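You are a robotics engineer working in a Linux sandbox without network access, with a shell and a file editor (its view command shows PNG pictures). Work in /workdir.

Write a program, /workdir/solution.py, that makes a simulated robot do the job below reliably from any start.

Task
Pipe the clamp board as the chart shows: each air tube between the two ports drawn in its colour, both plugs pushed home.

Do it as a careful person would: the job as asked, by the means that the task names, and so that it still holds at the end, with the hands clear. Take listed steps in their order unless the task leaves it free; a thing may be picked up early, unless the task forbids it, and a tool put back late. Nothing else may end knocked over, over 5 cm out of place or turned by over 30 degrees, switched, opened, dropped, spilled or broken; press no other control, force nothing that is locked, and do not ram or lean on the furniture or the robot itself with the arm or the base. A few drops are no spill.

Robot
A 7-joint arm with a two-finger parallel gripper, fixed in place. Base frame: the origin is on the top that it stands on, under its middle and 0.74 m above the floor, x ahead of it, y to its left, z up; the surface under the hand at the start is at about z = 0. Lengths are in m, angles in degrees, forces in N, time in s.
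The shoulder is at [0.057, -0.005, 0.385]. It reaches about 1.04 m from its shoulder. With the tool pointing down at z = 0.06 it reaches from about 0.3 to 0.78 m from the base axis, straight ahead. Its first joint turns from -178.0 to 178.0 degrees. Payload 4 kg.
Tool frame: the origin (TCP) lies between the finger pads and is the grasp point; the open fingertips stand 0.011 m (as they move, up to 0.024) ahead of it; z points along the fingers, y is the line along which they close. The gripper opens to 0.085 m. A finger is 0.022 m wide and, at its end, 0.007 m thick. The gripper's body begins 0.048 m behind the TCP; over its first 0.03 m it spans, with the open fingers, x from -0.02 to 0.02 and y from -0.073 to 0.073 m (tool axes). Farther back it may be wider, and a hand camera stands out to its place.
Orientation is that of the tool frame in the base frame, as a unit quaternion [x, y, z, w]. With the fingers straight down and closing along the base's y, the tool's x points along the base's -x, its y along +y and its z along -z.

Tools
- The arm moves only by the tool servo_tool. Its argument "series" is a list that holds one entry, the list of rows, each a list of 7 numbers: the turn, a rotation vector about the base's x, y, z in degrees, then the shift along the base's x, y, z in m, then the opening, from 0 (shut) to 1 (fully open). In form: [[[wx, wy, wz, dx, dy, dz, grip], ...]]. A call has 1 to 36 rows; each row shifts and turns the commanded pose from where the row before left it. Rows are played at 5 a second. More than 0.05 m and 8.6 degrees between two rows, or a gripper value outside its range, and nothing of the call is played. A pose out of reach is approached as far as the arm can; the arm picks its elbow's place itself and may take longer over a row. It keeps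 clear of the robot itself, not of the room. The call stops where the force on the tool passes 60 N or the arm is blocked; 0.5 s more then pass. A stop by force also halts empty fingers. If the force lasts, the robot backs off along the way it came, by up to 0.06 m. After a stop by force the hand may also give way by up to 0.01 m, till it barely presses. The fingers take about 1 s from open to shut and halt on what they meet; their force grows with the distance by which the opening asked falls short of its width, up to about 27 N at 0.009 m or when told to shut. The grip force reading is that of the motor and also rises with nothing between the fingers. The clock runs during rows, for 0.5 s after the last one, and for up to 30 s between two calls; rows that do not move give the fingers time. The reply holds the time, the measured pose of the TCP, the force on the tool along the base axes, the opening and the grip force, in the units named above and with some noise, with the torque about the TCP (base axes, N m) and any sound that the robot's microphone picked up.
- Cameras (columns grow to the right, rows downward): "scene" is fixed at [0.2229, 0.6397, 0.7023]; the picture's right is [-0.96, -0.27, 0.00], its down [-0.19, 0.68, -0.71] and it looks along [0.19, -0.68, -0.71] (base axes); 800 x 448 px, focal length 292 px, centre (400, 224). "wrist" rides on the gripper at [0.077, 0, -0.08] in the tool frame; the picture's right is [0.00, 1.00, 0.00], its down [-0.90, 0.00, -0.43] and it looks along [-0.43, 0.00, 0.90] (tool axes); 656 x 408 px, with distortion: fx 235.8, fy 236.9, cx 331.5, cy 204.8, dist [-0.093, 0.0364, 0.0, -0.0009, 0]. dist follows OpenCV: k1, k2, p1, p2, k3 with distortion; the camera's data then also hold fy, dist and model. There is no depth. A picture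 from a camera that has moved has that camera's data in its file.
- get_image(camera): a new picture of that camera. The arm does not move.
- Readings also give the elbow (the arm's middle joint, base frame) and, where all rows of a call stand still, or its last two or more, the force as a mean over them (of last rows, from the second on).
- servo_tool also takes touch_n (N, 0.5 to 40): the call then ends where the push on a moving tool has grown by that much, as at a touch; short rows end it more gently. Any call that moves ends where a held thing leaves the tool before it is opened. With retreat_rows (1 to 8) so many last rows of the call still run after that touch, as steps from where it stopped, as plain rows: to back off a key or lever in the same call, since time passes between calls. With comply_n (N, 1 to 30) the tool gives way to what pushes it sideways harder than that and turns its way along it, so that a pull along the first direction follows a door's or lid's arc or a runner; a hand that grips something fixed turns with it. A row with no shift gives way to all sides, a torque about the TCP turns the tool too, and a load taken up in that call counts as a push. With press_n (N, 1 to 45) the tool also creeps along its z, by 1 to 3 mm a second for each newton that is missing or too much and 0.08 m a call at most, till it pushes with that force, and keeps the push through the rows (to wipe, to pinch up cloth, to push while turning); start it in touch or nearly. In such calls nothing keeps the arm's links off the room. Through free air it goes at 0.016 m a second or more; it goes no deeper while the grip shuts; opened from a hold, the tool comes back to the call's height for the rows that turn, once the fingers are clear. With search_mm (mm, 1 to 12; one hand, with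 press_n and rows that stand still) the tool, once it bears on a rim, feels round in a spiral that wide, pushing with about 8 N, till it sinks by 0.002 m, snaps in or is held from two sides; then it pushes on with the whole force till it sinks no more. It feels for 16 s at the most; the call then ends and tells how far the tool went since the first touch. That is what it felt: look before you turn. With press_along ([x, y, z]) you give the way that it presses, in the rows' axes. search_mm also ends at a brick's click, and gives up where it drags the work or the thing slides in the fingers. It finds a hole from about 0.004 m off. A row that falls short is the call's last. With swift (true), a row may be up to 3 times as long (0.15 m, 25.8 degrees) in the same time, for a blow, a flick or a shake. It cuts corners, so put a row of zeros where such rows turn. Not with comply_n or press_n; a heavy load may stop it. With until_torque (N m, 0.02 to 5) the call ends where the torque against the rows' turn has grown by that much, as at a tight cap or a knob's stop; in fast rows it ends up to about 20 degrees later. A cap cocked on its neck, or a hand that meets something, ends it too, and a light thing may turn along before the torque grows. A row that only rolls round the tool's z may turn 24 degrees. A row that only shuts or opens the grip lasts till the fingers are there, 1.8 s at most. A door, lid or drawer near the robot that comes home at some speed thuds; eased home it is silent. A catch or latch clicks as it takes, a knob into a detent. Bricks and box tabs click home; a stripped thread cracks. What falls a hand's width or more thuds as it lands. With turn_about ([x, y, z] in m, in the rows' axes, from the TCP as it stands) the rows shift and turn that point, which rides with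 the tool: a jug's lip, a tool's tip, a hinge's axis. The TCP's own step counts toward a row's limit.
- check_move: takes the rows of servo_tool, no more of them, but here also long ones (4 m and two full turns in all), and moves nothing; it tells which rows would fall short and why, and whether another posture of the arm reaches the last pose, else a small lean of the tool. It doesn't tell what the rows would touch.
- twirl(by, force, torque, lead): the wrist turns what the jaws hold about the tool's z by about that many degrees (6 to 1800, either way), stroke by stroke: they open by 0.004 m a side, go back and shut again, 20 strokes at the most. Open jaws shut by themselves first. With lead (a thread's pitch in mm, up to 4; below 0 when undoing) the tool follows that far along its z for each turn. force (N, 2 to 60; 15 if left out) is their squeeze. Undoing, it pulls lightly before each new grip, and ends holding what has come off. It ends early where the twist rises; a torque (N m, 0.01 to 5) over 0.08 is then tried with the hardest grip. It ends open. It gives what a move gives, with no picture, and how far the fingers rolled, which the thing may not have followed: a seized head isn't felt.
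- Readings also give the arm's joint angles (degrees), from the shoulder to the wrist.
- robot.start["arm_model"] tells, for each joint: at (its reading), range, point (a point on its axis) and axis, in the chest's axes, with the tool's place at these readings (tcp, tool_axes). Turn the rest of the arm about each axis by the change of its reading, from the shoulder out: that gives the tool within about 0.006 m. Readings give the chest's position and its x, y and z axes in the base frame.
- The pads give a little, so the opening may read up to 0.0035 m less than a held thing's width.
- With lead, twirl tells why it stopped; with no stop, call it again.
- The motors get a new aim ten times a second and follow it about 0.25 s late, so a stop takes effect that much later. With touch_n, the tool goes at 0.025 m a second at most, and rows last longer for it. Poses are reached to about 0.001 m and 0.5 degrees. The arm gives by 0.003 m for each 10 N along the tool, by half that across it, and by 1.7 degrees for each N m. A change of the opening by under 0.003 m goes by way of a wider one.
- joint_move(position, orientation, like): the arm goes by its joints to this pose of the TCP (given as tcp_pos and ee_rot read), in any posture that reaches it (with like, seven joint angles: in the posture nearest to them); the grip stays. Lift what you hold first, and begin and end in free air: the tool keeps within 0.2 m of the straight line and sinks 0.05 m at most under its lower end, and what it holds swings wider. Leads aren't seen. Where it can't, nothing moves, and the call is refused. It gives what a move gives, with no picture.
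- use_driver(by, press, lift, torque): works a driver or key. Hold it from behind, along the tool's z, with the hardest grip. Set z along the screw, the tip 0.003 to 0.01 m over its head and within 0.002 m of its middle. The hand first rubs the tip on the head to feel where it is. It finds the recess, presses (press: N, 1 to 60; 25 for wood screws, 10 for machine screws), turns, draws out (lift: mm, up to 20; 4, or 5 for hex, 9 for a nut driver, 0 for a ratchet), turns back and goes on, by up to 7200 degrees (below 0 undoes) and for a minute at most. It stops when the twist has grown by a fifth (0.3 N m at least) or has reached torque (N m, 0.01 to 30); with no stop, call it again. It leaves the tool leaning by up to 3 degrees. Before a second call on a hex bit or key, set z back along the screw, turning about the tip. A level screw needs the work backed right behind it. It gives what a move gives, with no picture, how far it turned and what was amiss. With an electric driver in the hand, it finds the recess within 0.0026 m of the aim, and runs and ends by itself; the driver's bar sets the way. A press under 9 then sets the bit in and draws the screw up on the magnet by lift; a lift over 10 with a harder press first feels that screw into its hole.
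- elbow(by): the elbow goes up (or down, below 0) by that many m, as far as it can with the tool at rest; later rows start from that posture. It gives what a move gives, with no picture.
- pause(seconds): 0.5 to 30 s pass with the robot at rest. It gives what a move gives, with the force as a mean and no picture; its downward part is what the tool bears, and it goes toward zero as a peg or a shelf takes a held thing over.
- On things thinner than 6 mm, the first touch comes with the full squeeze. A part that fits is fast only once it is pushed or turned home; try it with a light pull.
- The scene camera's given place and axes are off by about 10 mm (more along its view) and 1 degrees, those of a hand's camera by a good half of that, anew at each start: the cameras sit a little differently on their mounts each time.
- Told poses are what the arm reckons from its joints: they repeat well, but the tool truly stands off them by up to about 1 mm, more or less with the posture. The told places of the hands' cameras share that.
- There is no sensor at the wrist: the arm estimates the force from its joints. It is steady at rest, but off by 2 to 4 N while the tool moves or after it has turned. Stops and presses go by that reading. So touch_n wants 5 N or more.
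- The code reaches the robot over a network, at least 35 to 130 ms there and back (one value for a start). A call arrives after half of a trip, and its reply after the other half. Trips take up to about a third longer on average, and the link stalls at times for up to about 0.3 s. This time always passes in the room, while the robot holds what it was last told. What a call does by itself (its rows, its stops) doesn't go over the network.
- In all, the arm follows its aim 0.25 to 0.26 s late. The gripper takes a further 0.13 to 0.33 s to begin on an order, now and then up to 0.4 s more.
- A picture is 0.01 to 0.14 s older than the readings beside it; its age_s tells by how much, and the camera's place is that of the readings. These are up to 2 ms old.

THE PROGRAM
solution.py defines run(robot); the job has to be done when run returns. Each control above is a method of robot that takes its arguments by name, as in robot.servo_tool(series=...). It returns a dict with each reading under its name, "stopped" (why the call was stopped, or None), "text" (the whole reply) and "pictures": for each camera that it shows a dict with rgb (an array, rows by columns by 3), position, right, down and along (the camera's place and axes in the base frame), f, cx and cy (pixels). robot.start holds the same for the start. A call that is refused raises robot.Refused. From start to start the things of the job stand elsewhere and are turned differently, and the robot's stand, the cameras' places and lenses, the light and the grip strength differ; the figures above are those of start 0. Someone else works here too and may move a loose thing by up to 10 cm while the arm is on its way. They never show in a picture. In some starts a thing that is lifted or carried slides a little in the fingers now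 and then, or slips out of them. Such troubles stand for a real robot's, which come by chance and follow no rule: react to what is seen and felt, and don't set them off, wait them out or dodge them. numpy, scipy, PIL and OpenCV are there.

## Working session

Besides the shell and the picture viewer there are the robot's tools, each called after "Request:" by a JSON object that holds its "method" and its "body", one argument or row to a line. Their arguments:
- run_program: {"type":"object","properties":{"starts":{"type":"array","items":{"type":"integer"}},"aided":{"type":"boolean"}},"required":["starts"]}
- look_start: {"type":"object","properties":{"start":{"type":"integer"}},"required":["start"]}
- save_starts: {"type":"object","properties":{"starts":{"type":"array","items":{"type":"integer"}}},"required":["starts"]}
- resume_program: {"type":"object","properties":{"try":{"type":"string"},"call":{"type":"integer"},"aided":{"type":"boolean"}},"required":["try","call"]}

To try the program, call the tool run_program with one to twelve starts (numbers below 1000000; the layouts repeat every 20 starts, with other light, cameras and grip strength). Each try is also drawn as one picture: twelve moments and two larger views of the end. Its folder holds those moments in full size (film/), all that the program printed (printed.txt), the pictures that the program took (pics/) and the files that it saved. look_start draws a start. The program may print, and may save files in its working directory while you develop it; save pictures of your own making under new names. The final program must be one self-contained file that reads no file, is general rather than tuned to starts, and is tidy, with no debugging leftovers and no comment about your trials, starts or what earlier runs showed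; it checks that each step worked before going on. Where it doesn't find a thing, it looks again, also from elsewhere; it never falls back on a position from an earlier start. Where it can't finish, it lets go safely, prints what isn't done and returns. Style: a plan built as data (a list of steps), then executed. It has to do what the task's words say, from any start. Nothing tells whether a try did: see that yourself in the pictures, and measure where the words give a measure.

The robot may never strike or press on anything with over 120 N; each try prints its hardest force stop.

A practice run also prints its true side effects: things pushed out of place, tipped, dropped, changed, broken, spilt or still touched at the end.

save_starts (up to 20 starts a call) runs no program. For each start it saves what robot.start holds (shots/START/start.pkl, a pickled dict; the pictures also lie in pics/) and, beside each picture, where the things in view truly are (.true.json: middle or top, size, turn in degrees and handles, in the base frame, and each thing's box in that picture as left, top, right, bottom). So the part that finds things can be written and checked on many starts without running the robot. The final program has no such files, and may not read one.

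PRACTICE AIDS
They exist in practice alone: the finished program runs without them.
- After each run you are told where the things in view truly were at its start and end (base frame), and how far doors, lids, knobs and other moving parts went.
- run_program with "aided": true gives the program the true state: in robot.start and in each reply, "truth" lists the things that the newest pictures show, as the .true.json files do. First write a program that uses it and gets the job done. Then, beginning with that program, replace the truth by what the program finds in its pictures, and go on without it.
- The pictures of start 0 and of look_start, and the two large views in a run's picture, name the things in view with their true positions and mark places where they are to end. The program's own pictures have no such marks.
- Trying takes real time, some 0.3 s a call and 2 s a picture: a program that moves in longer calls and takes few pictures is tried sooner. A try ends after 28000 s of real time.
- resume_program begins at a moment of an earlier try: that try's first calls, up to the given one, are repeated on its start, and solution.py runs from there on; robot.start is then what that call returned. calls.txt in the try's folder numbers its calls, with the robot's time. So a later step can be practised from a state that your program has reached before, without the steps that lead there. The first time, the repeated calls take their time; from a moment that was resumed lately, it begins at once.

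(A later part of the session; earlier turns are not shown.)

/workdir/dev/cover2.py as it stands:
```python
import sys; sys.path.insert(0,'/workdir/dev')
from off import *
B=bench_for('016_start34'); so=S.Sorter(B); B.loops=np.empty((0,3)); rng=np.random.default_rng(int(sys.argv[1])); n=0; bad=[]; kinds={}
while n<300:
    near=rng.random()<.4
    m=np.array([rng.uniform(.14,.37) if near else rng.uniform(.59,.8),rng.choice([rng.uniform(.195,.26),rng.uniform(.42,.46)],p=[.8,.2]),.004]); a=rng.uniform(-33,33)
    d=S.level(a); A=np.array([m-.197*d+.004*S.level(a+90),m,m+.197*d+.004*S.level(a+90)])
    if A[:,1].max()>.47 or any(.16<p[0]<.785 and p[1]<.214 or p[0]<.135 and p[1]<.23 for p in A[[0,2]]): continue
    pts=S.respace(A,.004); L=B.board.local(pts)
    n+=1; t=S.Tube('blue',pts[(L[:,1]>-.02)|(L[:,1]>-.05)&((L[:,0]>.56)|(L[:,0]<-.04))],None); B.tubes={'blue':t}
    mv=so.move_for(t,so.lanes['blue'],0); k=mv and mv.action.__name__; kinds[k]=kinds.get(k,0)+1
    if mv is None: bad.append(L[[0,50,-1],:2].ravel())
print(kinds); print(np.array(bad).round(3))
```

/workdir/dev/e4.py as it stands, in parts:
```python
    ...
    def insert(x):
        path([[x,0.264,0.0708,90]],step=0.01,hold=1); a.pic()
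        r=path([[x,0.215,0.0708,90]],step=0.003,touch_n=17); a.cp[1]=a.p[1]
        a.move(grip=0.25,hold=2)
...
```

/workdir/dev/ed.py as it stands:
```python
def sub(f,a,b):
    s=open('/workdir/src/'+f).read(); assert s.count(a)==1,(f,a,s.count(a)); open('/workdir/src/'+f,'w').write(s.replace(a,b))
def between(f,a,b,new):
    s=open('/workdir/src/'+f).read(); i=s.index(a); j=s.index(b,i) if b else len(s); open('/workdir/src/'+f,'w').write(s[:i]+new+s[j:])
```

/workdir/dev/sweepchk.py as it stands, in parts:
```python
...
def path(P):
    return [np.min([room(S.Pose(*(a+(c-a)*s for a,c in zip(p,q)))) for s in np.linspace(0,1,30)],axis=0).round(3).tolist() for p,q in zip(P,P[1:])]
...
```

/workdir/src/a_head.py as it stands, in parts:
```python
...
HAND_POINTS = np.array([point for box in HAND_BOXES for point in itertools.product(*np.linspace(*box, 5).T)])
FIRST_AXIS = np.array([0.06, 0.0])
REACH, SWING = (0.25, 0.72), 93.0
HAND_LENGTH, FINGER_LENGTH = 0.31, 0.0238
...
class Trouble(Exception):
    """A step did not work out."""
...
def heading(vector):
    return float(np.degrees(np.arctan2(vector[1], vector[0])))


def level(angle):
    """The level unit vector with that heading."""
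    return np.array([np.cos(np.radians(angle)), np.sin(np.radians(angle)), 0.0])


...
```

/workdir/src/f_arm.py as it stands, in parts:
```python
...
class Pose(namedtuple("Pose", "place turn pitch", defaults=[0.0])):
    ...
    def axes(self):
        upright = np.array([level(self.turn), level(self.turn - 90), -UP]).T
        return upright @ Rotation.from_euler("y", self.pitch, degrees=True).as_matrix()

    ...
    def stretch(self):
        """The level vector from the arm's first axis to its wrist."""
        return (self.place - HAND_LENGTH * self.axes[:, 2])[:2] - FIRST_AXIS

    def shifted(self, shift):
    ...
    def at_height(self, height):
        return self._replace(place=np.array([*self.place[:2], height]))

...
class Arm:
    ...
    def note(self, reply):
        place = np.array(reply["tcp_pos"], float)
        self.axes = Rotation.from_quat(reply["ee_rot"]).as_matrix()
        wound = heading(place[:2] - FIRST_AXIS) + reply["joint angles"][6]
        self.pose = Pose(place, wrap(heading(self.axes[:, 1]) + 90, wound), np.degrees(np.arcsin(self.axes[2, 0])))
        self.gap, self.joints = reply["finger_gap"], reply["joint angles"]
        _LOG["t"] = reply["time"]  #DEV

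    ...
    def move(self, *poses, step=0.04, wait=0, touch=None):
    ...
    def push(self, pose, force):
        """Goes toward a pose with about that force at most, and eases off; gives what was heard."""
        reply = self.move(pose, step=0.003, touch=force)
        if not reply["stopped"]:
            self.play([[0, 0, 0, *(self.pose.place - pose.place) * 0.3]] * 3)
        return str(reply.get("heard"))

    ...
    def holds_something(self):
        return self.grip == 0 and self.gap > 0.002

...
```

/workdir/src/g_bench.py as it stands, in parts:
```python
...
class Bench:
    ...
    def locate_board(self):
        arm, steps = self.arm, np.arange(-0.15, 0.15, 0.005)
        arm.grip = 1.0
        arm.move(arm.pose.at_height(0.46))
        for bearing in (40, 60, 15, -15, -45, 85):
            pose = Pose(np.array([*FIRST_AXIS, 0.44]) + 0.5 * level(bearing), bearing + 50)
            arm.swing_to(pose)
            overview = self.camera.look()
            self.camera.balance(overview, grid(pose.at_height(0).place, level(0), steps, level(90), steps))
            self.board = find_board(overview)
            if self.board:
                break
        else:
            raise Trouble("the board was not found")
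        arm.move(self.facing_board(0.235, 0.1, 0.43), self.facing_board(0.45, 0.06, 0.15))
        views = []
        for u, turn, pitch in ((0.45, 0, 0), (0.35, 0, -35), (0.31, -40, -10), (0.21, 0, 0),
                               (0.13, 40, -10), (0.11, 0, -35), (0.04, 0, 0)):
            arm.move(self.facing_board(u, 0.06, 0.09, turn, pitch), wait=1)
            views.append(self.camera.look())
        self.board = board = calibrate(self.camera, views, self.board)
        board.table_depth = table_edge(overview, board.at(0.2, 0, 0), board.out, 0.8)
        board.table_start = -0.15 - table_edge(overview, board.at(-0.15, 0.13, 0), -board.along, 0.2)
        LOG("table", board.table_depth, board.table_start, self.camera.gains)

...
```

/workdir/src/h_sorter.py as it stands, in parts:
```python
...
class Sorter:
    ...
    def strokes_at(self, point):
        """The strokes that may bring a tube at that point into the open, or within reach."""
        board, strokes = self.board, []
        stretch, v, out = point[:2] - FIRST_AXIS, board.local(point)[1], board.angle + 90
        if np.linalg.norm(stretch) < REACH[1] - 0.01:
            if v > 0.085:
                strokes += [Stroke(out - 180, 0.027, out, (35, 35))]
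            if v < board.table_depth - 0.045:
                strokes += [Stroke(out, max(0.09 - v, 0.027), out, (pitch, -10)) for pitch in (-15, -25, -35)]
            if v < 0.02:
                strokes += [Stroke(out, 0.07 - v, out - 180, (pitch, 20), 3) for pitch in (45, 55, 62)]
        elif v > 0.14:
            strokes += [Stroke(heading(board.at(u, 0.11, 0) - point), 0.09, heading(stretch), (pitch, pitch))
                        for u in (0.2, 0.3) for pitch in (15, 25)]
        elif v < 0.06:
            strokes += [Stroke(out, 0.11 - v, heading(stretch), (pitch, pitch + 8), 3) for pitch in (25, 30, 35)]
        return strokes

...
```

```bash
cd /workdir && cut -c1-200 runs/029_start32/log.txt | sed 's/elbow \[[^]]*\]//' | sed -n 14,36p; grep -A12 -m1 "rake.* 2[05], 3\|rake.*0.1[0-9]*, 0.0" runs/028_start53/log.txt | sed 's/elbow \[[^]]*\]//' | cut -c1-170
```

```text
  67.8       at [0.2509 0.3296 0.2412] 90.3 -0.2 F [-0.9, -0.2, 1.2] gap 0.022     J [68, 22, 10, 113, -5, 45, 35]
  67.8 rake [(array([0.2723, 0.0011, 0.0214]), -90, 62), (array([0.2723, 0.0618, 0.0271]), -90, 20)]
  74.3       at [0.5315 0.3029 0.1792] -89.7 43.5 F [-1.3, -1.1, 1.9] gap 0.0     J [63, 82, 70, 38, -30, 104, -114]
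  76.1       at [0.5328 0.3013 0.0608] -90.5 43.7 F [-0.6, -1.1, 0.9] gap 0.0     J [61, 92, 68, 33, -34, 100, -122]
  77.8       at [0.5324 0.2421 0.0279] -89.9 61.6 F [-0.5, -1.4, 2.1] gap 0.0     J [55, 103, 71, 17, -27, 111, -127]
  79.0       at [0.5334 0.2351 0.0265] -89.8 61.8 F [-0.5, 4.6, 4.8] gap 0.0   {'touch_n': 12}  J [56, 103, 70, 21, -27, 109, -126]
  82.0       at [0.5347 0.282  0.0309] -90.3 21.3 F [0.2, -6.6, 11.3] gap 0.0   {'touch_n': 20}  J [64, 81, 61, 67, -46, 70, -102]
  83.3       at [0.5321 0.2952 0.0642] -90.0 20.4 F [1.1, 2.0, 0.8] gap 0.0     J [65, 78, 62, 67, -46, 74, -102]
  85.1       at [0.5321 0.2953 0.0643] -90.0 20.3 F [0.8, 1.7, 0.8] gap 0.022     J [65, 78, 62, 67, -46, 74, -102]
  86.5       at [0.5318 0.2947 0.12  ] -90.0 20.4 F [0.5, 0.8, -0.3] gap 0.022     J [66, 73, 64, 67, -43, 77, -102]
  87.8       at [0.5317 0.2951 0.24  ] -90.0 20.4 F [0.0, 1.2, 1.2] gap 0.022     J [66, 64, 69, 62, -38, 89, -101]
  96.8       at [0.6201 0.3304 0.2419] 89.8 -0.2 F [0.7, 1.8, 0.5] gap 0.022   {'like': [30.508757788115428, 30.0, 0.0, 85.0, 0.0, 70.0, 59.479783055981954]}  J [35, 55, 13
  97.8       at [0.621  0.3299 0.2409] 89.8 0.1 F [-0.5, 2.3, 0.4] gap 0.022     J [35, 55, 13, 49, -11, 76, 65]
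 100.6       at [0.2495 0.3295 0.2411] 90.2 0.2 F [0.6, 2.1, 0.4] gap 0.022     J [68, 22, 11, 114, -6, 45, 37]
 103.7       at [0.6208 0.3305 0.2409] 90.3 0.1 F [1.3, 1.7, 0.1] gap 0.022     J [35, 55, 12, 48, -10, 77, 65]
 103.7 rake [(array([0.24  , 0.0878, 0.0266]), -90, 20), (array([0.24  , 0.0143, 0.0246]), -90, 48)]
 109.7       at [0.5018 0.346  0.1806] -90.4 14.1 F [0.1, 1.7, -0.2] gap 0.0     J [67, 63, 56, 67, -37, 78, -108]
 111.1       at [0.5001 0.3461 0.103 ] -89.8 14.0 F [1.3, 1.1, -0.3] gap 0.0     J [67, 69, 54, 70, -41, 70, -106]
 112.8       at [0.5009 0.3217 0.0397] -90.4 19.9 F [0.5, 0.9, 0.2] gap 0.0     J [67, 76, 53, 68, -40, 68, -109]
 113.8       at [0.5001 0.3224 0.0387] -89.9 19.9 F [1.0, 0.5, 0.9] gap 0.0     J [67, 76, 53, 68, -40, 68, -109]
 114.8       at [0.5004 0.3226 0.0393] -89.7 20.2 F [0.3, 0.6, 0.7] gap 0.0     J [67, 77, 53, 68, -40, 69, -109]
 116.1       at [0.5003 0.3179 0.028 ] -90.4 19.9 F [-0.5, 0.6, 0.0] gap 0.0   {'touch_n': 12}  J [67, 78, 54, 69, -41, 67, -109]
 119.7       at [0.5002 0.2444 0.0269] -89.8 47.9 F [1.5, -0.6, 0.2] gap 0.0   {'touch_n': 20}  J [67, 91, 60, 52, -27, 86, -119]
```

```bash
cd /workdir && python3 - <<'E'
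import sys; sys.path.insert(0,'dev')
from ed import *
sub('a_head.py','FIRST_AXIS = np.array([0.06, 0.0])\nREACH, SWING = (0.25, 0.72), 93.0','SHOULDER = np.array([0.06, 0.0, 0.385])\nREACH, SWING = (0.25, 0.722), 93.0')
sub('f_arm.py','''        """The level vector from the arm's first axis to its wrist."""
        return (self.place - HAND_LENGTH * self.axes[:, 2])[:2] - FIRST_AXIS
''','''        """The vector from the arm's shoulder to its wrist."""
        return self.place - HAND_LENGTH * self.axes[:, 2] - SHOULDER
''')
sub('f_arm.py','heading(place[:2] - FIRST_AXIS)','heading(place - SHOULDER)')
sub('g_bench.py','np.array([*FIRST_AXIS, 0.44]) + 0.5 * level(bearing), bearing + 50)','SHOULDER + 0.5 * level(bearing), bearing + 50).at_height(0.44)')
sub('h_sorter.py','point[:2] - FIRST_AXIS','(point - SHOULDER)[:2]')
sub('i_fitter.py','point[:2] - FIRST_AXIS','(point - SHOULDER)[:2]')
sub('f_arm.py','''        """Goes toward a pose with about that force at most, and eases off; gives what was heard."""
        reply = self.move(pose, step=0.003, touch=force)
''','''        """Pushes what is held toward a pose with about that force at most, and eases off; gives what was heard."""
        reply = self.move(pose, step=0.003, touch=force)
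        if not self.holds_something():
            raise Trouble("the fingers are empty")
''')
E
grep -n FIRST_AXIS src/*; time python3 dev/cover2.py 1; python3 dev/build.py; for r in runs/016_start37 runs/020_* runs/026_*; do head -3 $r/log.txt | sed 's/F \[.*elbow/elbow/' | cut -c14-200 | awk -v r=$r 'NR<=2{printf "%s | ", $0} END{print r}' | sed 's/elbow \[[^]]*\]//g'; done
```

```text
{None: 9, 'rake': 213, 'move_tube': 78}
[[ 0.334 -0.004  0.532 -0.026  0.727 -0.039]
 [ 0.33  -0.007  0.527 -0.035  0.721 -0.055]
 [ 0.344  0.016  0.538 -0.026  0.73  -0.059]
 [ 0.296 -0.007  0.495 -0.024  0.69  -0.032]
 [ 0.232 -0.008  0.43  -0.033  0.624 -0.05 ]
 [ 0.237 -0.016  0.436 -0.024  0.631 -0.024]
 [ 0.246 -0.015  0.445 -0.033  0.639 -0.043]
 [ 0.313 -0.015  0.512 -0.03   0.707 -0.037]
 [ 0.316 -0.009  0.514 -0.033  0.708 -0.048]]
at [0.4559 0.0632 0.4296] 180.0 -0.1  J7 133.1 | at [0.446  0.2855 0.4299] 102.5 0.3  J7 29.0 | runs/016_start37
at [0.5248 0.1382 0.4603] 180.1 -0.0  J [-10, 32, -52, 65, 24, 94, 145] | at [0.4431 0.321  0.4402] 90.2 0.0  J [47, 26, 13, 66, -6, 88, 55] | runs/020_start21
at [0.4426 0.2802 0.4598] 180.0 -0.1  J [24, 24, -20, 68, 8, 89, 138] | at [0.443  0.3213 0.4399] 89.8 -0.0  J [48, 26, 13, 66, -6, 88, 54] | runs/020_start25
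at [0.5015 0.0725 0.4605] 180.0 -0.1  J [-22, 26, -52, 73, 20, 90, 153] | at [0.443  0.3214 0.4398] 90.1 -0.3  J [48, 26, 14, 66, -6, 88, 55] | runs/020_start27
at [0.3224 0.294  0.4596] 180.0 -0.1  J [43, 11, -6, 84, 1, 85, 131] | at [0.4426 0.3214 0.4399] 90.1 0.1  J [47, 26, 12, 66, -6, 88, 54] | runs/020_start28
at [0.2593 0.3456 0.4601] 179.8 -0.5  J [56, 12, -6, 83, 2, 85, 118] | at [0.4432 0.3214 0.4396] 90.1 0.0  J [48, 26, 15, 66, -6, 88, 55] | runs/020_start29
at [0.3247 0.2927 0.4598] 180.0 0.0  J [42, 11, -7, 84, 2, 85, 131] | at [0.4433 0.3216 0.4405] 90.0 0.2  J [48, 26, 13, 66, -6, 88, 55] | runs/020_start32
at [0.1423 0.4367 0.4603] 179.9 -0.1  J [77, 18, -4, 75, 1, 87, 100] | at [0.4431 0.3209 0.4398] 89.8 0.1  J [50, 26, 17, 66, -8, 88, 56] | runs/020_start38
at [0.4662 0.1263 0.4606] 180.0 -0.2  J [-16, 22, -51, 77, 17, 88, 147] | at [0.4435 0.3215 0.44  ] 90.2 0.1  J [47, 26, 12, 66, -6, 88, 55] | runs/020_start39
at [0.2153 0.4064 0.4599] 179.9 -0.1  J [66, 17, -4, 77, 1, 86, 110] | at [0.4434 0.3209 0.4401] 90.2 0.0  J [48, 26, 14, 66, -6, 88, 55] | runs/020_start44
at [0.4878 0.1797 0.4604] 180.0 -0.1  J [-3, 26, -43, 70, 18, 90, 143] | at [0.4429 0.3211 0.4399] 90.2 -0.2  J [48, 26, 14, 66, -6, 88, 55] | runs/020_start54
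at [0.3357 0.344  0.4598] 179.9 -0.1  J [46, 18, -6, 76, 2, 87, 127] | at [0.4432 0.3213 0.4398] 90.0 0.1  J [47, 26, 13, 66, -6, 88, 55] | runs/020_start56
at [0.2871 0.3065 0.4598] 180.0 -0.1  J [47, 10, -7, 86, 1, 84, 126] | at [0.4428 0.3215 0.4401] 89.8 0.1  J [47, 26, 12, 66, -6, 88, 54] | runs/020_start57
at [0.3933 0.3349 0.46  ] 180.0 -0.2  J [39, 22, -10, 69, 4, 89, 132] | at [0.4431 0.3213 0.4395] 90.2 0.0  J [48, 26, 14, 66, -6, 88, 55] | runs/026_start40
at [0.3179 0.3322 0.4604] 180.1 -0.1  J [47, 15, -6, 79, 2, 86, 127] | at [0.4429 0.3211 0.4402] 90.2 0.1  J [47, 26, 13, 66, -6, 88, 55] | runs/026_start41
at [0.4835 0.1547 0.4597] 180.1 -0.1  J [-9, 25, -47, 72, 18, 90, 145] | at [0.4425 0.3217 0.4398] 90.2 0.0  J [47, 26, 13, 66, -6, 88, 55] | runs/026_start42
at [0.4224 0.3021 0.4608] 180.1 -0.1  J [31, 23, -14, 69, 5, 89, 136] | at [0.4431 0.3211 0.4402] 90.2 -0.2  J [47, 26, 13, 66, -6, 88, 55] | runs/026_start43
at [0.4236 0.1692 0.46  ] 180.0 -0.1  J [-4, 16, -39, 82, 10, 86, 146] | at [0.4433 0.3218 0.4396] 90.3 -0.3  J [48, 26, 13, 66, -6, 88, 55] | runs/026_start46
at [ 0.5375 -0.0619  0.4606] -179.9 -0.1  J [20, 27, 49, 68, -20, 93, -156] | at [0.4428 0.3213 0.4402] 89.9 -0.1  J [47, 26, 12, 67, -5, 88, 54] | runs/026_start47
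at [0.54   0.0617 0.4607] 180.1 -0.1  J [-21, 32, -55, 65, 26, 94, 153] | at [0.443  0.3214 0.4399] 90.0 0.1  J [47, 26, 13, 66, -6, 88, 55] | runs/026_start49
at [ 0.4405 -0.0726  0.4602] -179.9 -0.3  J [34, 14, 58, 87, -11, 86, -156] | at [0.4434 0.3209 0.4403] 89.8 0.0  J [47, 26, 13, 66, -6, 88, 54] | runs/026_start50
at [ 0.534  -0.101   0.4604] -179.9 -0.1  J [11, 26, 40, 67, -16, 92, -154] | at [0.4431 0.3214 0.4399] 89.8 0.0  J [48, 26, 14, 66, -6, 88, 55] | runs/026_start51
at [ 0.5398 -0.0944  0.4606] -179.9 -0.2  J [15, 28, 48, 67, -20, 93, -152] | at [0.443  0.3208 0.4397] 90.2 -0.1  J [48, 26, 14, 67, -6, 88, 55] | runs/026_start53
at [ 0.4467 -0.0272  0.4609] -179.9 -0.1  J [-134, -40, -77, 84, -40, 103, -130] | at [0.4428 0.3209 0.4398] 89.8 -0.2  J [48, 26, 13, 66, -6, 88, 54] | runs/026_start55
at [ 0.5371 -0.0626  0.4602] -179.9 -0.1  J [24, 29, 57, 68, -24, 94, -152] | at [0.443  0.3212 0.4396] 89.8 0.3  J [47, 26, 12, 67, -6, 88, 54] | runs/026_start77
real	1m2.000s
user	1m0.410s
sys	0m0.285s
```

Request:
{"method": "run_program", "body": {
  "starts": [37,73,64,62,72,75,97,68,78,79,65,74]
}}

```text
start 37: the program ran to its end; ended at 1466 s after 854 calls; force stops 0; side effects: none; picture: runs/030_start37/film.png
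truly, at the start (base frame, m): green air tube middle [0.796, 0.334, 0.006]; green tube plug middle [0.973, 0.283, 0.005], turned 68.0 degrees; green tube plug middle [0.641, 0.432, 0.005], turned 137.0 degrees; red air tube middle [0.357, 0.271, 0.004]; red tube plug middle [0.544, 0.264, 0.005], turned -89.0 degrees; red tube plug middle [0.171, 0.286, 0.005], turned 80.0 degrees; orange air tube middle [0.752, 0.351, 0.004]; orange tube plug middle [0.938, 0.351, 0.005], turned -92.0 degrees; orange tube plug middle [0.565, 0.356, 0.005], turned 75.0 degrees; yellow air tube middle [0.301, 0.205, 0.007]; yellow tube plug middle [0.479, 0.247, 0.005], turned 96.0 degrees; yellow tube plug middle [0.15, 0.109, 0.026], turned -43.0 degrees; blue air tube middle [0.707, 0.28, 0.004]; blue tube plug middle [0.89, 0.24, 0.005], turned -99.0 degrees; blue tube plug middle [0.526, 0.327, 0.005], turned 73.0 degrees
truly, at the end (base frame, m): green air tube middle [0.559, 0.338, 0.046]; green tube plug middle [0.59, 0.238, 0.05], turned -179.0 degrees; green tube plug middle [0.53, 0.238, 0.05], turned 180.0 degrees; red air tube middle [0.59, 0.326, 0.044]; red tube plug middle [0.69, 0.238, 0.05], turned -179.0 degrees; red tube plug middle [0.49, 0.238, 0.05], turned 180.0 degrees; orange air tube middle [0.335, 0.333, 0.044]; orange tube plug middle [0.41, 0.238, 0.05], turned -178.0 degrees; orange tube plug middle [0.26, 0.238, 0.05], turned 180.0 degrees; yellow air tube middle [0.681, 0.336, 0.039]; yellow tube plug middle [0.73, 0.238, 0.05], turned -179.0 degrees; yellow tube plug middle [0.63, 0.238, 0.05], turned 179.0 degrees; blue air tube middle [0.395, 0.335, 0.042]; blue tube plug middle [0.45, 0.238, 0.05], turned 178.0 degrees; blue tube plug middle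 [0.34, 0.238, 0.05], turned -16.0 degrees
Moving the orange tube: a move stopped: stopped in row 1: the arm was blocked (upper arm on something outside); the commanded pose is now the measured one.
All tubes are plugged in as the chart shows.

start 73: the program ran to its end; ended at 686 s after 435 calls; force stops 0; side effects: none; picture: runs/030_start73/film.png
truly, at the start (base frame, m): green air tube middle [0.647, 0.429, 0.004]; green tube plug middle [0.834, 0.421, 0.005], turned -89.0 degrees; green tube plug middle [0.461, 0.444, 0.005], turned 81.0 degrees; red air tube middle [0.183, 0.344, 0.004]; red tube plug middle [0.363, 0.397, 0.005], turned -71.0 degrees; red tube plug middle [0.001, 0.3, 0.005], turned 98.0 degrees; orange air tube middle [0.707, 0.246, 0.004]; orange tube plug middle [0.521, 0.266, 0.005], turned 80.0 degrees; yellow air tube middle [0.305, 0.317, 0.004]; yellow tube plug middle [0.485, 0.367, 0.005], turned -70.0 degrees; yellow tube plug middle [0.123, 0.274, 0.005], turned 99.0 degrees; blue air tube middle [0.65, 0.332, 0.004]; blue tube plug middle [0.463, 0.336, 0.005], turned 87.0 degrees
truly, at the end (base frame, m): green air tube middle [0.561, 0.337, 0.047]; green tube plug middle [0.59, 0.238, 0.05], turned 145.0 degrees; green tube plug middle [0.53, 0.238, 0.05], turned -3.0 degrees; red air tube middle [0.59, 0.326, 0.044]; red tube plug middle [0.69, 0.238, 0.05], turned -180.0 degrees; red tube plug middle [0.49, 0.238, 0.05], turned -179.0 degrees; orange air tube middle [0.335, 0.333, 0.047]; orange tube plug middle [0.41, 0.238, 0.05], turned 180.0 degrees; orange tube plug middle [0.26, 0.238, 0.05], turned 180.0 degrees; yellow air tube middle [0.68, 0.336, 0.04]; yellow tube plug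 middle [0.73, 0.238, 0.05], turned 180.0 degrees; yellow tube plug middle [0.63, 0.238, 0.05], turned -179.0 degrees; blue air tube middle [0.395, 0.336, 0.045]; blue tube plug middle [0.45, 0.238, 0.05], turned 180.0 degrees; blue tube plug middle [0.34, 0.238, 0.05], turned -180.0 degrees
All tubes are plugged in as the chart shows.

start 64: the program ran to its end; ended at 829 s after 516 calls; force stops 0; side effects: none; picture: runs/030_start64/film.png
truly, at the start (base frame, m): green air tube middle [0.723, 0.426, 0.004]; green tube plug middle [0.91, 0.426, 0.005], turned -86.0 degrees; green tube plug middle [0.536, 0.434, 0.005], turned 84.0 degrees; red air tube middle [0.217, 0.437, 0.004]; red tube plug middle [0.404, 0.449, 0.005], turned -83.0 degrees; red tube plug middle [0.03, 0.434, 0.005], turned 85.0 degrees; orange air tube middle [0.73, 0.281, 0.004]; orange tube plug middle [0.906, 0.346, 0.005], turned -59.0 degrees; orange tube plug middle [0.552, 0.222, 0.005], turned 104.0 degrees; yellow air tube middle [0.266, 0.256, 0.004]; yellow tube plug middle [0.453, 0.241, 0.005], turned -90.0 degrees; yellow tube plug middle [0.081, 0.28, 0.005], turned 79.0 degrees; blue air tube middle [0.735, 0.233, 0.006]; blue tube plug middle [0.911, 0.179, 0.005], turned -99.0 degrees; blue tube plug middle [0.585, 0.337, 0.005], turned 49.0 degrees
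truly, at the end (base frame, m): green air tube middle [0.559, 0.338, 0.047]; green tube plug middle [0.59, 0.238, 0.05], turned 180.0 degrees; green tube plug middle [0.53, 0.238, 0.05], turned -180.0 degrees; red air tube middle [0.59, 0.326, 0.044]; red tube plug middle [0.69, 0.238, 0.05], turned -14.0 degrees; red tube plug middle [0.49, 0.238, 0.05], turned -180.0 degrees; orange air tube middle [0.335, 0.333, 0.044]; orange tube plug middle [0.41, 0.238, 0.05], turned -178.0 degrees; orange tube plug middle [0.26, 0.238, 0.05], turned 180.0 degrees; yellow air tube middle [0.679, 0.335, 0.039]; yellow tube plug middle [0.73, 0.238, 0.05], turned 2.0 degrees; yellow tube plug middle [0.63, 0.238, 0.05], turned 1.0 degrees; blue air tube middle [0.395, 0.336, 0.042]; blue tube plug middle [0.45, 0.238, 0.05], turned -180.0 degrees; blue tube plug middle [0.34, 0.238, 0.05], turned 180.0 degrees
All tubes are plugged in as the chart shows.

start 62: the program ran to its end; ended at 807 s after 510 calls; force stops 0; side effects: none; picture: runs/030_start62/film.png
truly, at the start (base frame, m): green air tube middle [0.603, 0.409, 0.004]; green tube plug middle [0.789, 0.389, 0.005], turned -92.0 degrees; green tube plug middle [0.418, 0.437, 0.005], turned 78.0 degrees; red air tube middle [0.302, 0.347, 0.004]; red tube plug middle [0.481, 0.4, 0.005], turned -71.0 degrees; red tube plug middle [0.12, 0.302, 0.005], turned 98.0 degrees; orange air tube middle [0.625, 0.265, 0.004]; orange tube plug middle [0.812, 0.256, 0.005], turned -75.0 degrees; orange tube plug middle [0.439, 0.283, 0.005], turned 61.0 degrees; yellow air tube middle [0.18, 0.25, 0.004]; yellow tube plug middle [0.367, 0.257, 0.005], turned -83.0 degrees; yellow tube plug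 middle [-0.007, 0.252, 0.005], turned 86.0 degrees; blue air tube middle [0.735, 0.219, 0.006]; blue tube plug middle [0.906, 0.146, 0.005], turned 59.0 degrees; blue tube plug middle [0.58, 0.321, 0.005], turned 141.0 degrees
truly, at the end (base frame, m): green air tube middle [0.558, 0.338, 0.047]; green tube plug middle [0.59, 0.238, 0.05], turned -180.0 degrees; green tube plug middle [0.53, 0.238, 0.05], turned -180.0 degrees; red air tube middle [0.59, 0.327, 0.044]; red tube plug middle [0.69, 0.238, 0.05], turned -180.0 degrees; red tube plug middle [0.49, 0.238, 0.05], turned 180.0 degrees; orange air tube middle [0.335, 0.333, 0.044]; orange tube plug middle [0.41, 0.238, 0.05], turned -179.0 degrees; orange tube plug middle [0.26, 0.238, 0.05], turned -180.0 degrees; yellow air tube middle [0.68, 0.335, 0.039]; yellow tube plug middle [0.73, 0.238, 0.05], turned 1.0 degrees; yellow tube plug middle [0.63, 0.238, 0.05], turned 1.0 degrees; blue air tube middle [0.395, 0.335, 0.042]; blue tube plug middle [0.45, 0.238, 0.05], turned 22.0 degrees; blue tube plug middle [0.34, 0.238, 0.05], turned -1.0 degrees
All tubes are plugged in as the chart shows.

start 72: the program ran to its end; ended at 750 s after 478 calls; force stops 0; side effects: none; picture: runs/030_start72/film.png
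truly, at the start (base frame, m): green air tube middle [0.598, 0.444, 0.004]; green tube plug middle [0.784, 0.457, 0.005], turned -82.0 degrees; green tube plug middle [0.411, 0.44, 0.005], turned 88.0 degrees; red air tube middle [0.169, 0.286, 0.004]; red tube plug middle [0.353, 0.318, 0.005], turned -77.0 degrees; red tube plug middle [-0.017, 0.262, 0.005], turned 92.0 degrees; orange air tube middle [0.629, 0.254, 0.004]; orange tube plug middle [0.816, 0.271, 0.005], turned -79.0 degrees; orange tube plug middle [0.443, 0.241, 0.005], turned 91.0 degrees; yellow air tube middle [0.329, 0.342, 0.004]; yellow tube plug middle [0.515, 0.361, 0.005], turned -80.0 degrees; yellow tube plug middle [0.143, 0.331, 0.005], turned 90.0 degrees; blue air tube middle [0.743, 0.328, 0.004]; blue tube plug middle [0.926, 0.35, 0.005], turned 100.0 degrees; blue tube plug middle [0.559, 0.352, 0.005], turned -67.0 degrees
truly, at the end (base frame, m): green air tube middle [0.559, 0.338, 0.046]; green tube plug middle [0.59, 0.238, 0.05], turned 179.0 degrees; green tube plug middle [0.53, 0.238, 0.05], turned 180.0 degrees; red air tube middle [0.589, 0.326, 0.044]; red tube plug middle [0.69, 0.238, 0.05], turned 65.0 degrees; red tube plug middle [0.49, 0.238, 0.05], turned -2.0 degrees; orange air tube middle [0.335, 0.333, 0.044]; orange tube plug middle [0.41, 0.238, 0.05], turned -180.0 degrees; orange tube plug middle [0.26, 0.238, 0.05], turned 179.0 degrees; yellow air tube middle [0.68, 0.335, 0.04]; yellow tube plug middle [0.73, 0.238, 0.05], turned 11.0 degrees; yellow tube plug middle [0.63, 0.238, 0.05], turned -2.0 degrees; blue air tube middle [0.395, 0.335, 0.042]; blue tube plug middle [0.45, 0.238, 0.05], turned 176.0 degrees; blue tube plug middle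 [0.34, 0.238, 0.05], turned -6.0 degrees
All tubes are plugged in as the chart shows.

start 75: the program ran to its end; ended at 1201 s after 670 calls; force stops 0; side effects: none; picture: runs/030_start75/film.png
truly, at the start (base frame, m): green air tube middle [0.787, 0.335, 0.004]; green tube plug middle [0.968, 0.29, 0.005], turned 43.0 degrees; green tube plug middle [0.611, 0.397, 0.005], turned -80.0 degrees; red air tube middle [0.166, 0.385, 0.004]; red tube plug middle [0.348, 0.428, 0.005], turned -66.0 degrees; red tube plug middle [-0.018, 0.352, 0.005], turned 95.0 degrees; orange air tube middle [0.619, 0.328, 0.006]; orange tube plug middle [0.794, 0.39, 0.006], turned 132.0 degrees; orange tube plug middle [0.436, 0.298, 0.005], turned -84.0 degrees; yellow air tube middle [0.253, 0.376, 0.004]; yellow tube plug middle [0.437, 0.408, 0.005], turned -64.0 degrees; yellow tube plug middle [0.07, 0.34, 0.005], turned 101.0 degrees; blue air tube middle [0.719, 0.204, 0.004]; blue tube plug middle [0.866, 0.09, 0.005], turned -134.0 degrees; blue tube plug middle [0.553, 0.285, 0.005], turned 72.0 degrees
truly, at the end (base frame, m): green air tube middle [0.559, 0.338, 0.049]; green tube plug middle [0.59, 0.238, 0.05], turned 180.0 degrees; green tube plug middle [0.53, 0.238, 0.05], turned -180.0 degrees; red air tube middle [0.59, 0.327, 0.047]; red tube plug middle [0.69, 0.238, 0.05], turned -180.0 degrees; red tube plug middle [0.49, 0.238, 0.05], turned 180.0 degrees; orange air tube middle [0.335, 0.333, 0.046]; orange tube plug middle [0.41, 0.238, 0.05], turned -180.0 degrees; orange tube plug middle [0.26, 0.238, 0.05], turned 180.0 degrees; yellow air tube middle [0.68, 0.336, 0.043]; yellow tube plug middle [0.73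, 0.238, 0.05], turned 37.0 degrees; yellow tube plug middle [0.63, 0.238, 0.05], turned 0.0 degrees; blue air tube middle [0.393, 0.336, 0.041]; blue tube plug middle [0.45, 0.238, 0.05], turned -176.0 degrees; blue tube plug middle [0.34, 0.238, 0.05], turned 179.0 degrees
All tubes are plugged in as the chart shows.

start 97: the program ran to its end; ended at 1323 s after 793 calls; force stops 0; side effects: none; picture: runs/030_start97/film.png
truly, at the start (base frame, m): green air tube middle [0.796, 0.334, 0.006]; green tube plug middle [0.973, 0.283, 0.005], turned 68.0 degrees; green tube plug middle [0.641, 0.432, 0.005], turned 137.0 degrees; red air tube middle [0.357, 0.271, 0.004]; red tube plug middle [0.544, 0.264, 0.005], turned -89.0 degrees; red tube plug middle [0.171, 0.286, 0.005], turned 80.0 degrees; orange air tube middle [0.752, 0.351, 0.004]; orange tube plug middle [0.938, 0.351, 0.005], turned -92.0 degrees; orange tube plug middle [0.565, 0.356, 0.005], turned 75.0 degrees; yellow air tube middle [0.301, 0.205, 0.007]; yellow tube plug middle [0.479, 0.247, 0.005], turned 96.0 degrees; yellow tube plug middle [0.15, 0.109, 0.026], turned -43.0 degrees; blue air tube middle [0.707, 0.28, 0.004]; blue tube plug middle [0.89, 0.24, 0.005], turned -99.0 degrees; blue tube plug middle [0.526, 0.327, 0.005], turned 73.0 degrees
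truly, at the end (base frame, m): green air tube middle [0.558, 0.338, 0.047]; green tube plug middle [0.59, 0.238, 0.05], turned 180.0 degrees; green tube plug middle [0.53, 0.238, 0.05], turned -180.0 degrees; red air tube middle [0.59, 0.327, 0.045]; red tube plug middle [0.69, 0.238, 0.05], turned -179.0 degrees; red tube plug middle [0.49, 0.238, 0.05], turned 179.0 degrees; orange air tube middle [0.335, 0.333, 0.043]; orange tube plug middle [0.41, 0.238, 0.05], turned -179.0 degrees; orange tube plug middle [0.26, 0.238, 0.05], turned 180.0 degrees; yellow air tube middle [0.675, 0.334, 0.043]; yellow tube plug middle [0.73, 0.238, 0.05], turned 0.0 degrees; yellow tube plug middle [0.63, 0.238, 0.05], turned -1.0 degrees; blue air tube middle [0.395, 0.335, 0.04]; blue tube plug middle [0.45, 0.238, 0.05], turned 2.0 degrees; blue tube plug middle [0.34, 0.238, 0.05], turned 0.0 degrees
All tubes are plugged in as the chart shows.

start 68: the program ran to its end; ended at 818 s after 532 calls; force stops 0; side effects: none; picture: runs/030_start68/film.png
truly, at the start (base frame, m): green air tube middle [0.721, 0.443, 0.004]; green tube plug middle [0.908, 0.454, 0.005], turned -83.0 degrees; green tube plug middle [0.534, 0.441, 0.005], turned 87.0 degrees; red air tube middle [0.215, 0.428, 0.004]; red tube plug middle [0.401, 0.417, 0.005], turned -90.0 degrees; red tube plug middle [0.028, 0.446, 0.005], turned 79.0 degrees; orange air tube middle [0.766, 0.367, 0.004]; orange tube plug middle [0.952, 0.349, 0.005], turned -91.0 degrees; orange tube plug middle [0.58, 0.393, 0.005], turned 78.0 degrees; yellow air tube middle [0.347, 0.297, 0.004]; yellow tube plug middle [0.529, 0.34, 0.005], turned -72.0 degrees; yellow tube plug middle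 [0.163, 0.263, 0.005], turned 97.0 degrees; blue air tube middle [0.779, 0.264, 0.004]; blue tube plug middle [0.965, 0.241, 0.005], turned -94.0 degrees; blue tube plug middle [0.595, 0.294, 0.005], turned 79.0 degrees
truly, at the end (base frame, m): green air tube middle [0.559, 0.338, 0.047]; green tube plug middle [0.59, 0.238, 0.05], turned 179.0 degrees; green tube plug middle [0.53, 0.238, 0.05], turned -180.0 degrees; red air tube middle [0.59, 0.326, 0.044]; red tube plug middle [0.69, 0.238, 0.05], turned -179.0 degrees; red tube plug middle [0.49, 0.238, 0.05], turned 179.0 degrees; orange air tube middle [0.335, 0.333, 0.046]; orange tube plug middle [0.41, 0.238, 0.05], turned 180.0 degrees; orange tube plug middle [0.26, 0.238, 0.05], turned 180.0 degrees; yellow air tube middle [0.68, 0.336, 0.04]; yellow tube plug middle [0.73, 0.238, 0.05], turned 0.0 degrees; yellow tube plug middle [0.63, 0.238, 0.05], turned 0.0 degrees; blue air tube middle [0.395, 0.336, 0.043]; blue tube plug middle [0.45, 0.238, 0.05], turned -179.0 degrees; blue tube plug middle [0.34, 0.238, 0.05], turned 180.0 degrees
Plugging the red tube into port 5: a move stopped: stopped in row 8: the held thing left the tool; the commanded pose is now the measured one.
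All tubes are plugged in as the chart shows.

start 78: the program ran to its end; ended at 690 s after 449 calls; force stops 0; side effects: none; picture: runs/030_start78/film.png
truly, at the start (base frame, m): green air tube middle [0.714, 0.449, 0.004]; green tube plug middle [0.9, 0.458, 0.005], turned -83.0 degrees; green tube plug middle [0.527, 0.448, 0.005], turned 86.0 degrees; red air tube middle [0.176, 0.34, 0.004]; red tube plug middle [0.362, 0.318, 0.005], turned -78.0 degrees; red tube plug middle [-0.007, 0.376, 0.005], turned -25.0 degrees; orange air tube middle [0.649, 0.263, 0.004]; orange tube plug middle [0.836, 0.26, 0.005], turned -86.0 degrees; orange tube plug middle [0.462, 0.274, 0.005], turned 83.0 degrees; yellow air tube middle [0.284, 0.357, 0.006]; yellow tube plug middle [0.461, 0.414, 0.005], turned 105.0 degrees; yellow tube plug middle [0.119, 0.271, 0.005], turned -55.0 degrees; blue air tube middle [0.644, 0.362, 0.004]; blue tube plug middle [0.829, 0.392, 0.005], turned -78.0 degrees; blue tube plug middle [0.458, 0.34, 0.005], turned 95.0 degrees
truly, at the end (base frame, m): green air tube middle [0.558, 0.338, 0.045]; green tube plug middle [0.59, 0.238, 0.05], turned 180.0 degrees; green tube plug middle [0.53, 0.238, 0.05], turned 180.0 degrees; red air tube middle [0.59, 0.326, 0.043]; red tube plug middle [0.69, 0.238, 0.05], turned -7.0 degrees; red tube plug middle [0.49, 0.238, 0.05], turned 178.0 degrees; orange air tube middle [0.335, 0.333, 0.047]; orange tube plug middle [0.41, 0.238, 0.05], turned -180.0 degrees; orange tube plug middle [0.26, 0.238, 0.05], turned -180.0 degrees; yellow air tube middle [0.68, 0.335, 0.039]; yellow tube plug middle [0.73, 0.238, 0.05], turned 0.0 degrees; yellow tube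 plug middle [0.63, 0.238, 0.05], turned 0.0 degrees; blue air tube middle [0.395, 0.336, 0.045]; blue tube plug middle [0.45, 0.238, 0.05], turned 180.0 degrees; blue tube plug middle [0.34, 0.238, 0.05], turned -180.0 degrees
All tubes are plugged in as the chart shows.

start 79: the program ran to its end; ended at 714 s after 451 calls; force stops 0; side effects: none; picture: runs/030_start79/film.png
truly, at the start (base frame, m): green air tube middle [0.69, 0.442, 0.004]; green tube plug middle [0.503, 0.437, 0.005], turned 88.0 degrees; red air tube middle [0.363, 0.308, 0.006]; red tube plug middle [0.536, 0.24, 0.005], turned 55.0 degrees; red tube plug middle [0.209, 0.41, 0.005], turned 140.0 degrees; orange air tube middle [0.716, 0.381, 0.004]; orange tube plug middle [0.902, 0.397, 0.005], turned -81.0 degrees; orange tube plug middle [0.529, 0.373, 0.005], turned 89.0 degrees; yellow air tube middle [0.204, 0.344, 0.004]; yellow tube plug middle [0.39, 0.334, 0.005], turned 7.0 degrees; yellow tube plug middle [0.018, 0.365, 0.005], turned 76.0 degrees; blue air tube middle [0.742, 0.275, 0.004]; blue tube plug middle [0.924, 0.236, 0.005], turned -99.0 degrees; blue tube plug middle [0.561, 0.323, 0.005], turned 73.0 degrees
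truly, at the end (base frame, m): green air tube middle [0.559, 0.338, 0.046]; green tube plug middle [0.59, 0.238, 0.05], turned 179.0 degrees; green tube plug middle [0.53, 0.238, 0.05], turned 179.0 degrees; red air tube middle [0.59, 0.327, 0.044]; red tube plug middle [0.69, 0.238, 0.05], turned -180.0 degrees; red tube plug middle [0.49, 0.238, 0.05], turned 180.0 degrees; orange air tube middle [0.335, 0.333, 0.046]; orange tube plug middle [0.41, 0.238, 0.05], turned -179.0 degrees; orange tube plug middle [0.26, 0.238, 0.05], turned -180.0 degrees; yellow air tube middle [0.68, 0.336, 0.04]; yellow tube plug middle [0.73, 0.238, 0.05], turned 1.0 degrees; yellow tube plug middle [0.63, 0.238, 0.05], turned 0.0 degrees; blue air tube middle [0.394, 0.336, 0.044]; blue tube plug middle [0.45, 0.238, 0.05], turned 180.0 degrees; blue tube plug middle [0.34, 0.238, 0.05], turned -180.0 degrees
All tubes are plugged in as the chart shows.

start 65: the program ran to its end; ended at 787 s after 492 calls; force stops 0; side effects: none; picture: runs/030_start65/film.png
truly, at the start (base frame, m): green air tube middle [0.743, 0.415, 0.004]; green tube plug middle [0.928, 0.394, 0.005], turned -93.0 degrees; green tube plug middle [0.558, 0.445, 0.005], turned 77.0 degrees; red air tube middle [0.141, 0.328, 0.004]; red tube plug middle [0.325, 0.295, 0.005], turned -97.0 degrees; red tube plug middle [-0.041, 0.369, 0.005], turned 72.0 degrees; orange air tube middle [0.627, 0.256, 0.004]; orange tube plug middle [0.814, 0.264, 0.005], turned -83.0 degrees; orange tube plug middle [0.44, 0.256, 0.005], turned 86.0 degrees; yellow air tube middle [0.296, 0.366, 0.004]; yellow tube plug middle [0.482, 0.388, 0.005], turned -79.0 degrees; yellow tube plug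 middle [0.11, 0.351, 0.005], turned 91.0 degrees; blue air tube middle [0.625, 0.299, 0.004]; blue tube plug middle [0.812, 0.291, 0.005], turned -90.0 degrees; blue tube plug middle [0.439, 0.316, 0.005], turned 83.0 degrees
truly, at the end (base frame, m): green air tube middle [0.56, 0.338, 0.048]; green tube plug middle [0.59, 0.238, 0.05], turned 180.0 degrees; green tube plug middle [0.53, 0.238, 0.05], turned -179.0 degrees; red air tube middle [0.589, 0.327, 0.045]; red tube plug middle [0.69, 0.238, 0.05], turned -179.0 degrees; red tube plug middle [0.49, 0.238, 0.05], turned 180.0 degrees; orange air tube middle [0.335, 0.333, 0.043]; orange tube plug middle [0.41, 0.238, 0.05], turned 2.0 degrees; orange tube plug middle [0.26, 0.238, 0.05], turned 0.0 degrees; yellow air tube middle [0.68, 0.336, 0.039]; yellow tube plug middle [0.73, 0.238, 0.05], turned 1.0 degrees; yellow tube plug middle [0.63, 0.238, 0.05], turned -1.0 degrees; blue air tube middle [0.395, 0.336, 0.04]; blue tube plug middle [0.45, 0.238, 0.05], turned -180.0 degrees; blue tube plug middle [0.34, 0.238, 0.05], turned 179.0 degrees
Plugging the orange tube into port 3: a move stopped: stopped in row 17: the held thing left the tool; the commanded pose is now the measured one.
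All tubes are plugged in as the chart shows.

start 74: the program ran to its end; ended at 804 s after 506 calls; force stops 0; side effects: none; picture: runs/030_start74/film.png
truly, at the start (base frame, m): green air tube middle [0.629, 0.415, 0.004]; green tube plug middle [0.815, 0.392, 0.005], turned -93.0 degrees; green tube plug middle [0.445, 0.445, 0.005], turned 77.0 degrees; red air tube middle [0.252, 0.414, 0.004]; red tube plug middle [0.436, 0.383, 0.005], turned -97.0 degrees; red tube plug middle [0.069, 0.454, 0.005], turned 72.0 degrees; orange air tube middle [0.692, 0.301, 0.004]; orange tube plug middle [0.514, 0.358, 0.005], turned 69.0 degrees; yellow air tube middle [0.281, 0.229, 0.004]; yellow tube plug middle [0.468, 0.234, 0.005], turned -84.0 degrees; yellow tube plug middle [0.094, 0.232, 0.005], turned 85.0 degrees; blue air tube middle [0.729, 0.251, 0.004]; blue tube plug middle [0.91, 0.203, 0.005], turned -102.0 degrees; blue tube plug middle [0.551, 0.306, 0.005], turned 71.0 degrees
truly, at the end (base frame, m): green air tube middle [0.558, 0.338, 0.044]; green tube plug middle [0.59, 0.238, 0.05], turned -180.0 degrees; green tube plug middle [0.53, 0.238, 0.05], turned -179.0 degrees; red air tube middle [0.59, 0.326, 0.042]; red tube plug middle [0.69, 0.238, 0.05], turned -172.0 degrees; red tube plug middle [0.49, 0.238, 0.05], turned 176.0 degrees; orange air tube middle [0.335, 0.333, 0.042]; orange tube plug middle [0.41, 0.238, 0.05], turned 2.0 degrees; orange tube plug middle [0.26, 0.238, 0.05], turned -2.0 degrees; yellow air tube middle [0.68, 0.335, 0.038]; yellow tube plug middle [0.73, 0.238, 0.05], turned 2.0 degrees; yellow tube plug middle [0.63, 0.238, 0.05], turned 0.0 degrees; blue air tube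 middle [0.395, 0.336, 0.039]; blue tube plug middle [0.45, 0.238, 0.05], turned -179.0 degrees; blue tube plug middle [0.34, 0.238, 0.05], turned 179.0 degrees
Plugging the green tube into port 6: a move stopped: stopped in row 8: the held thing left the tool; the commanded pose is now the measured one.
All tubes are plugged in as the chart shows.
```

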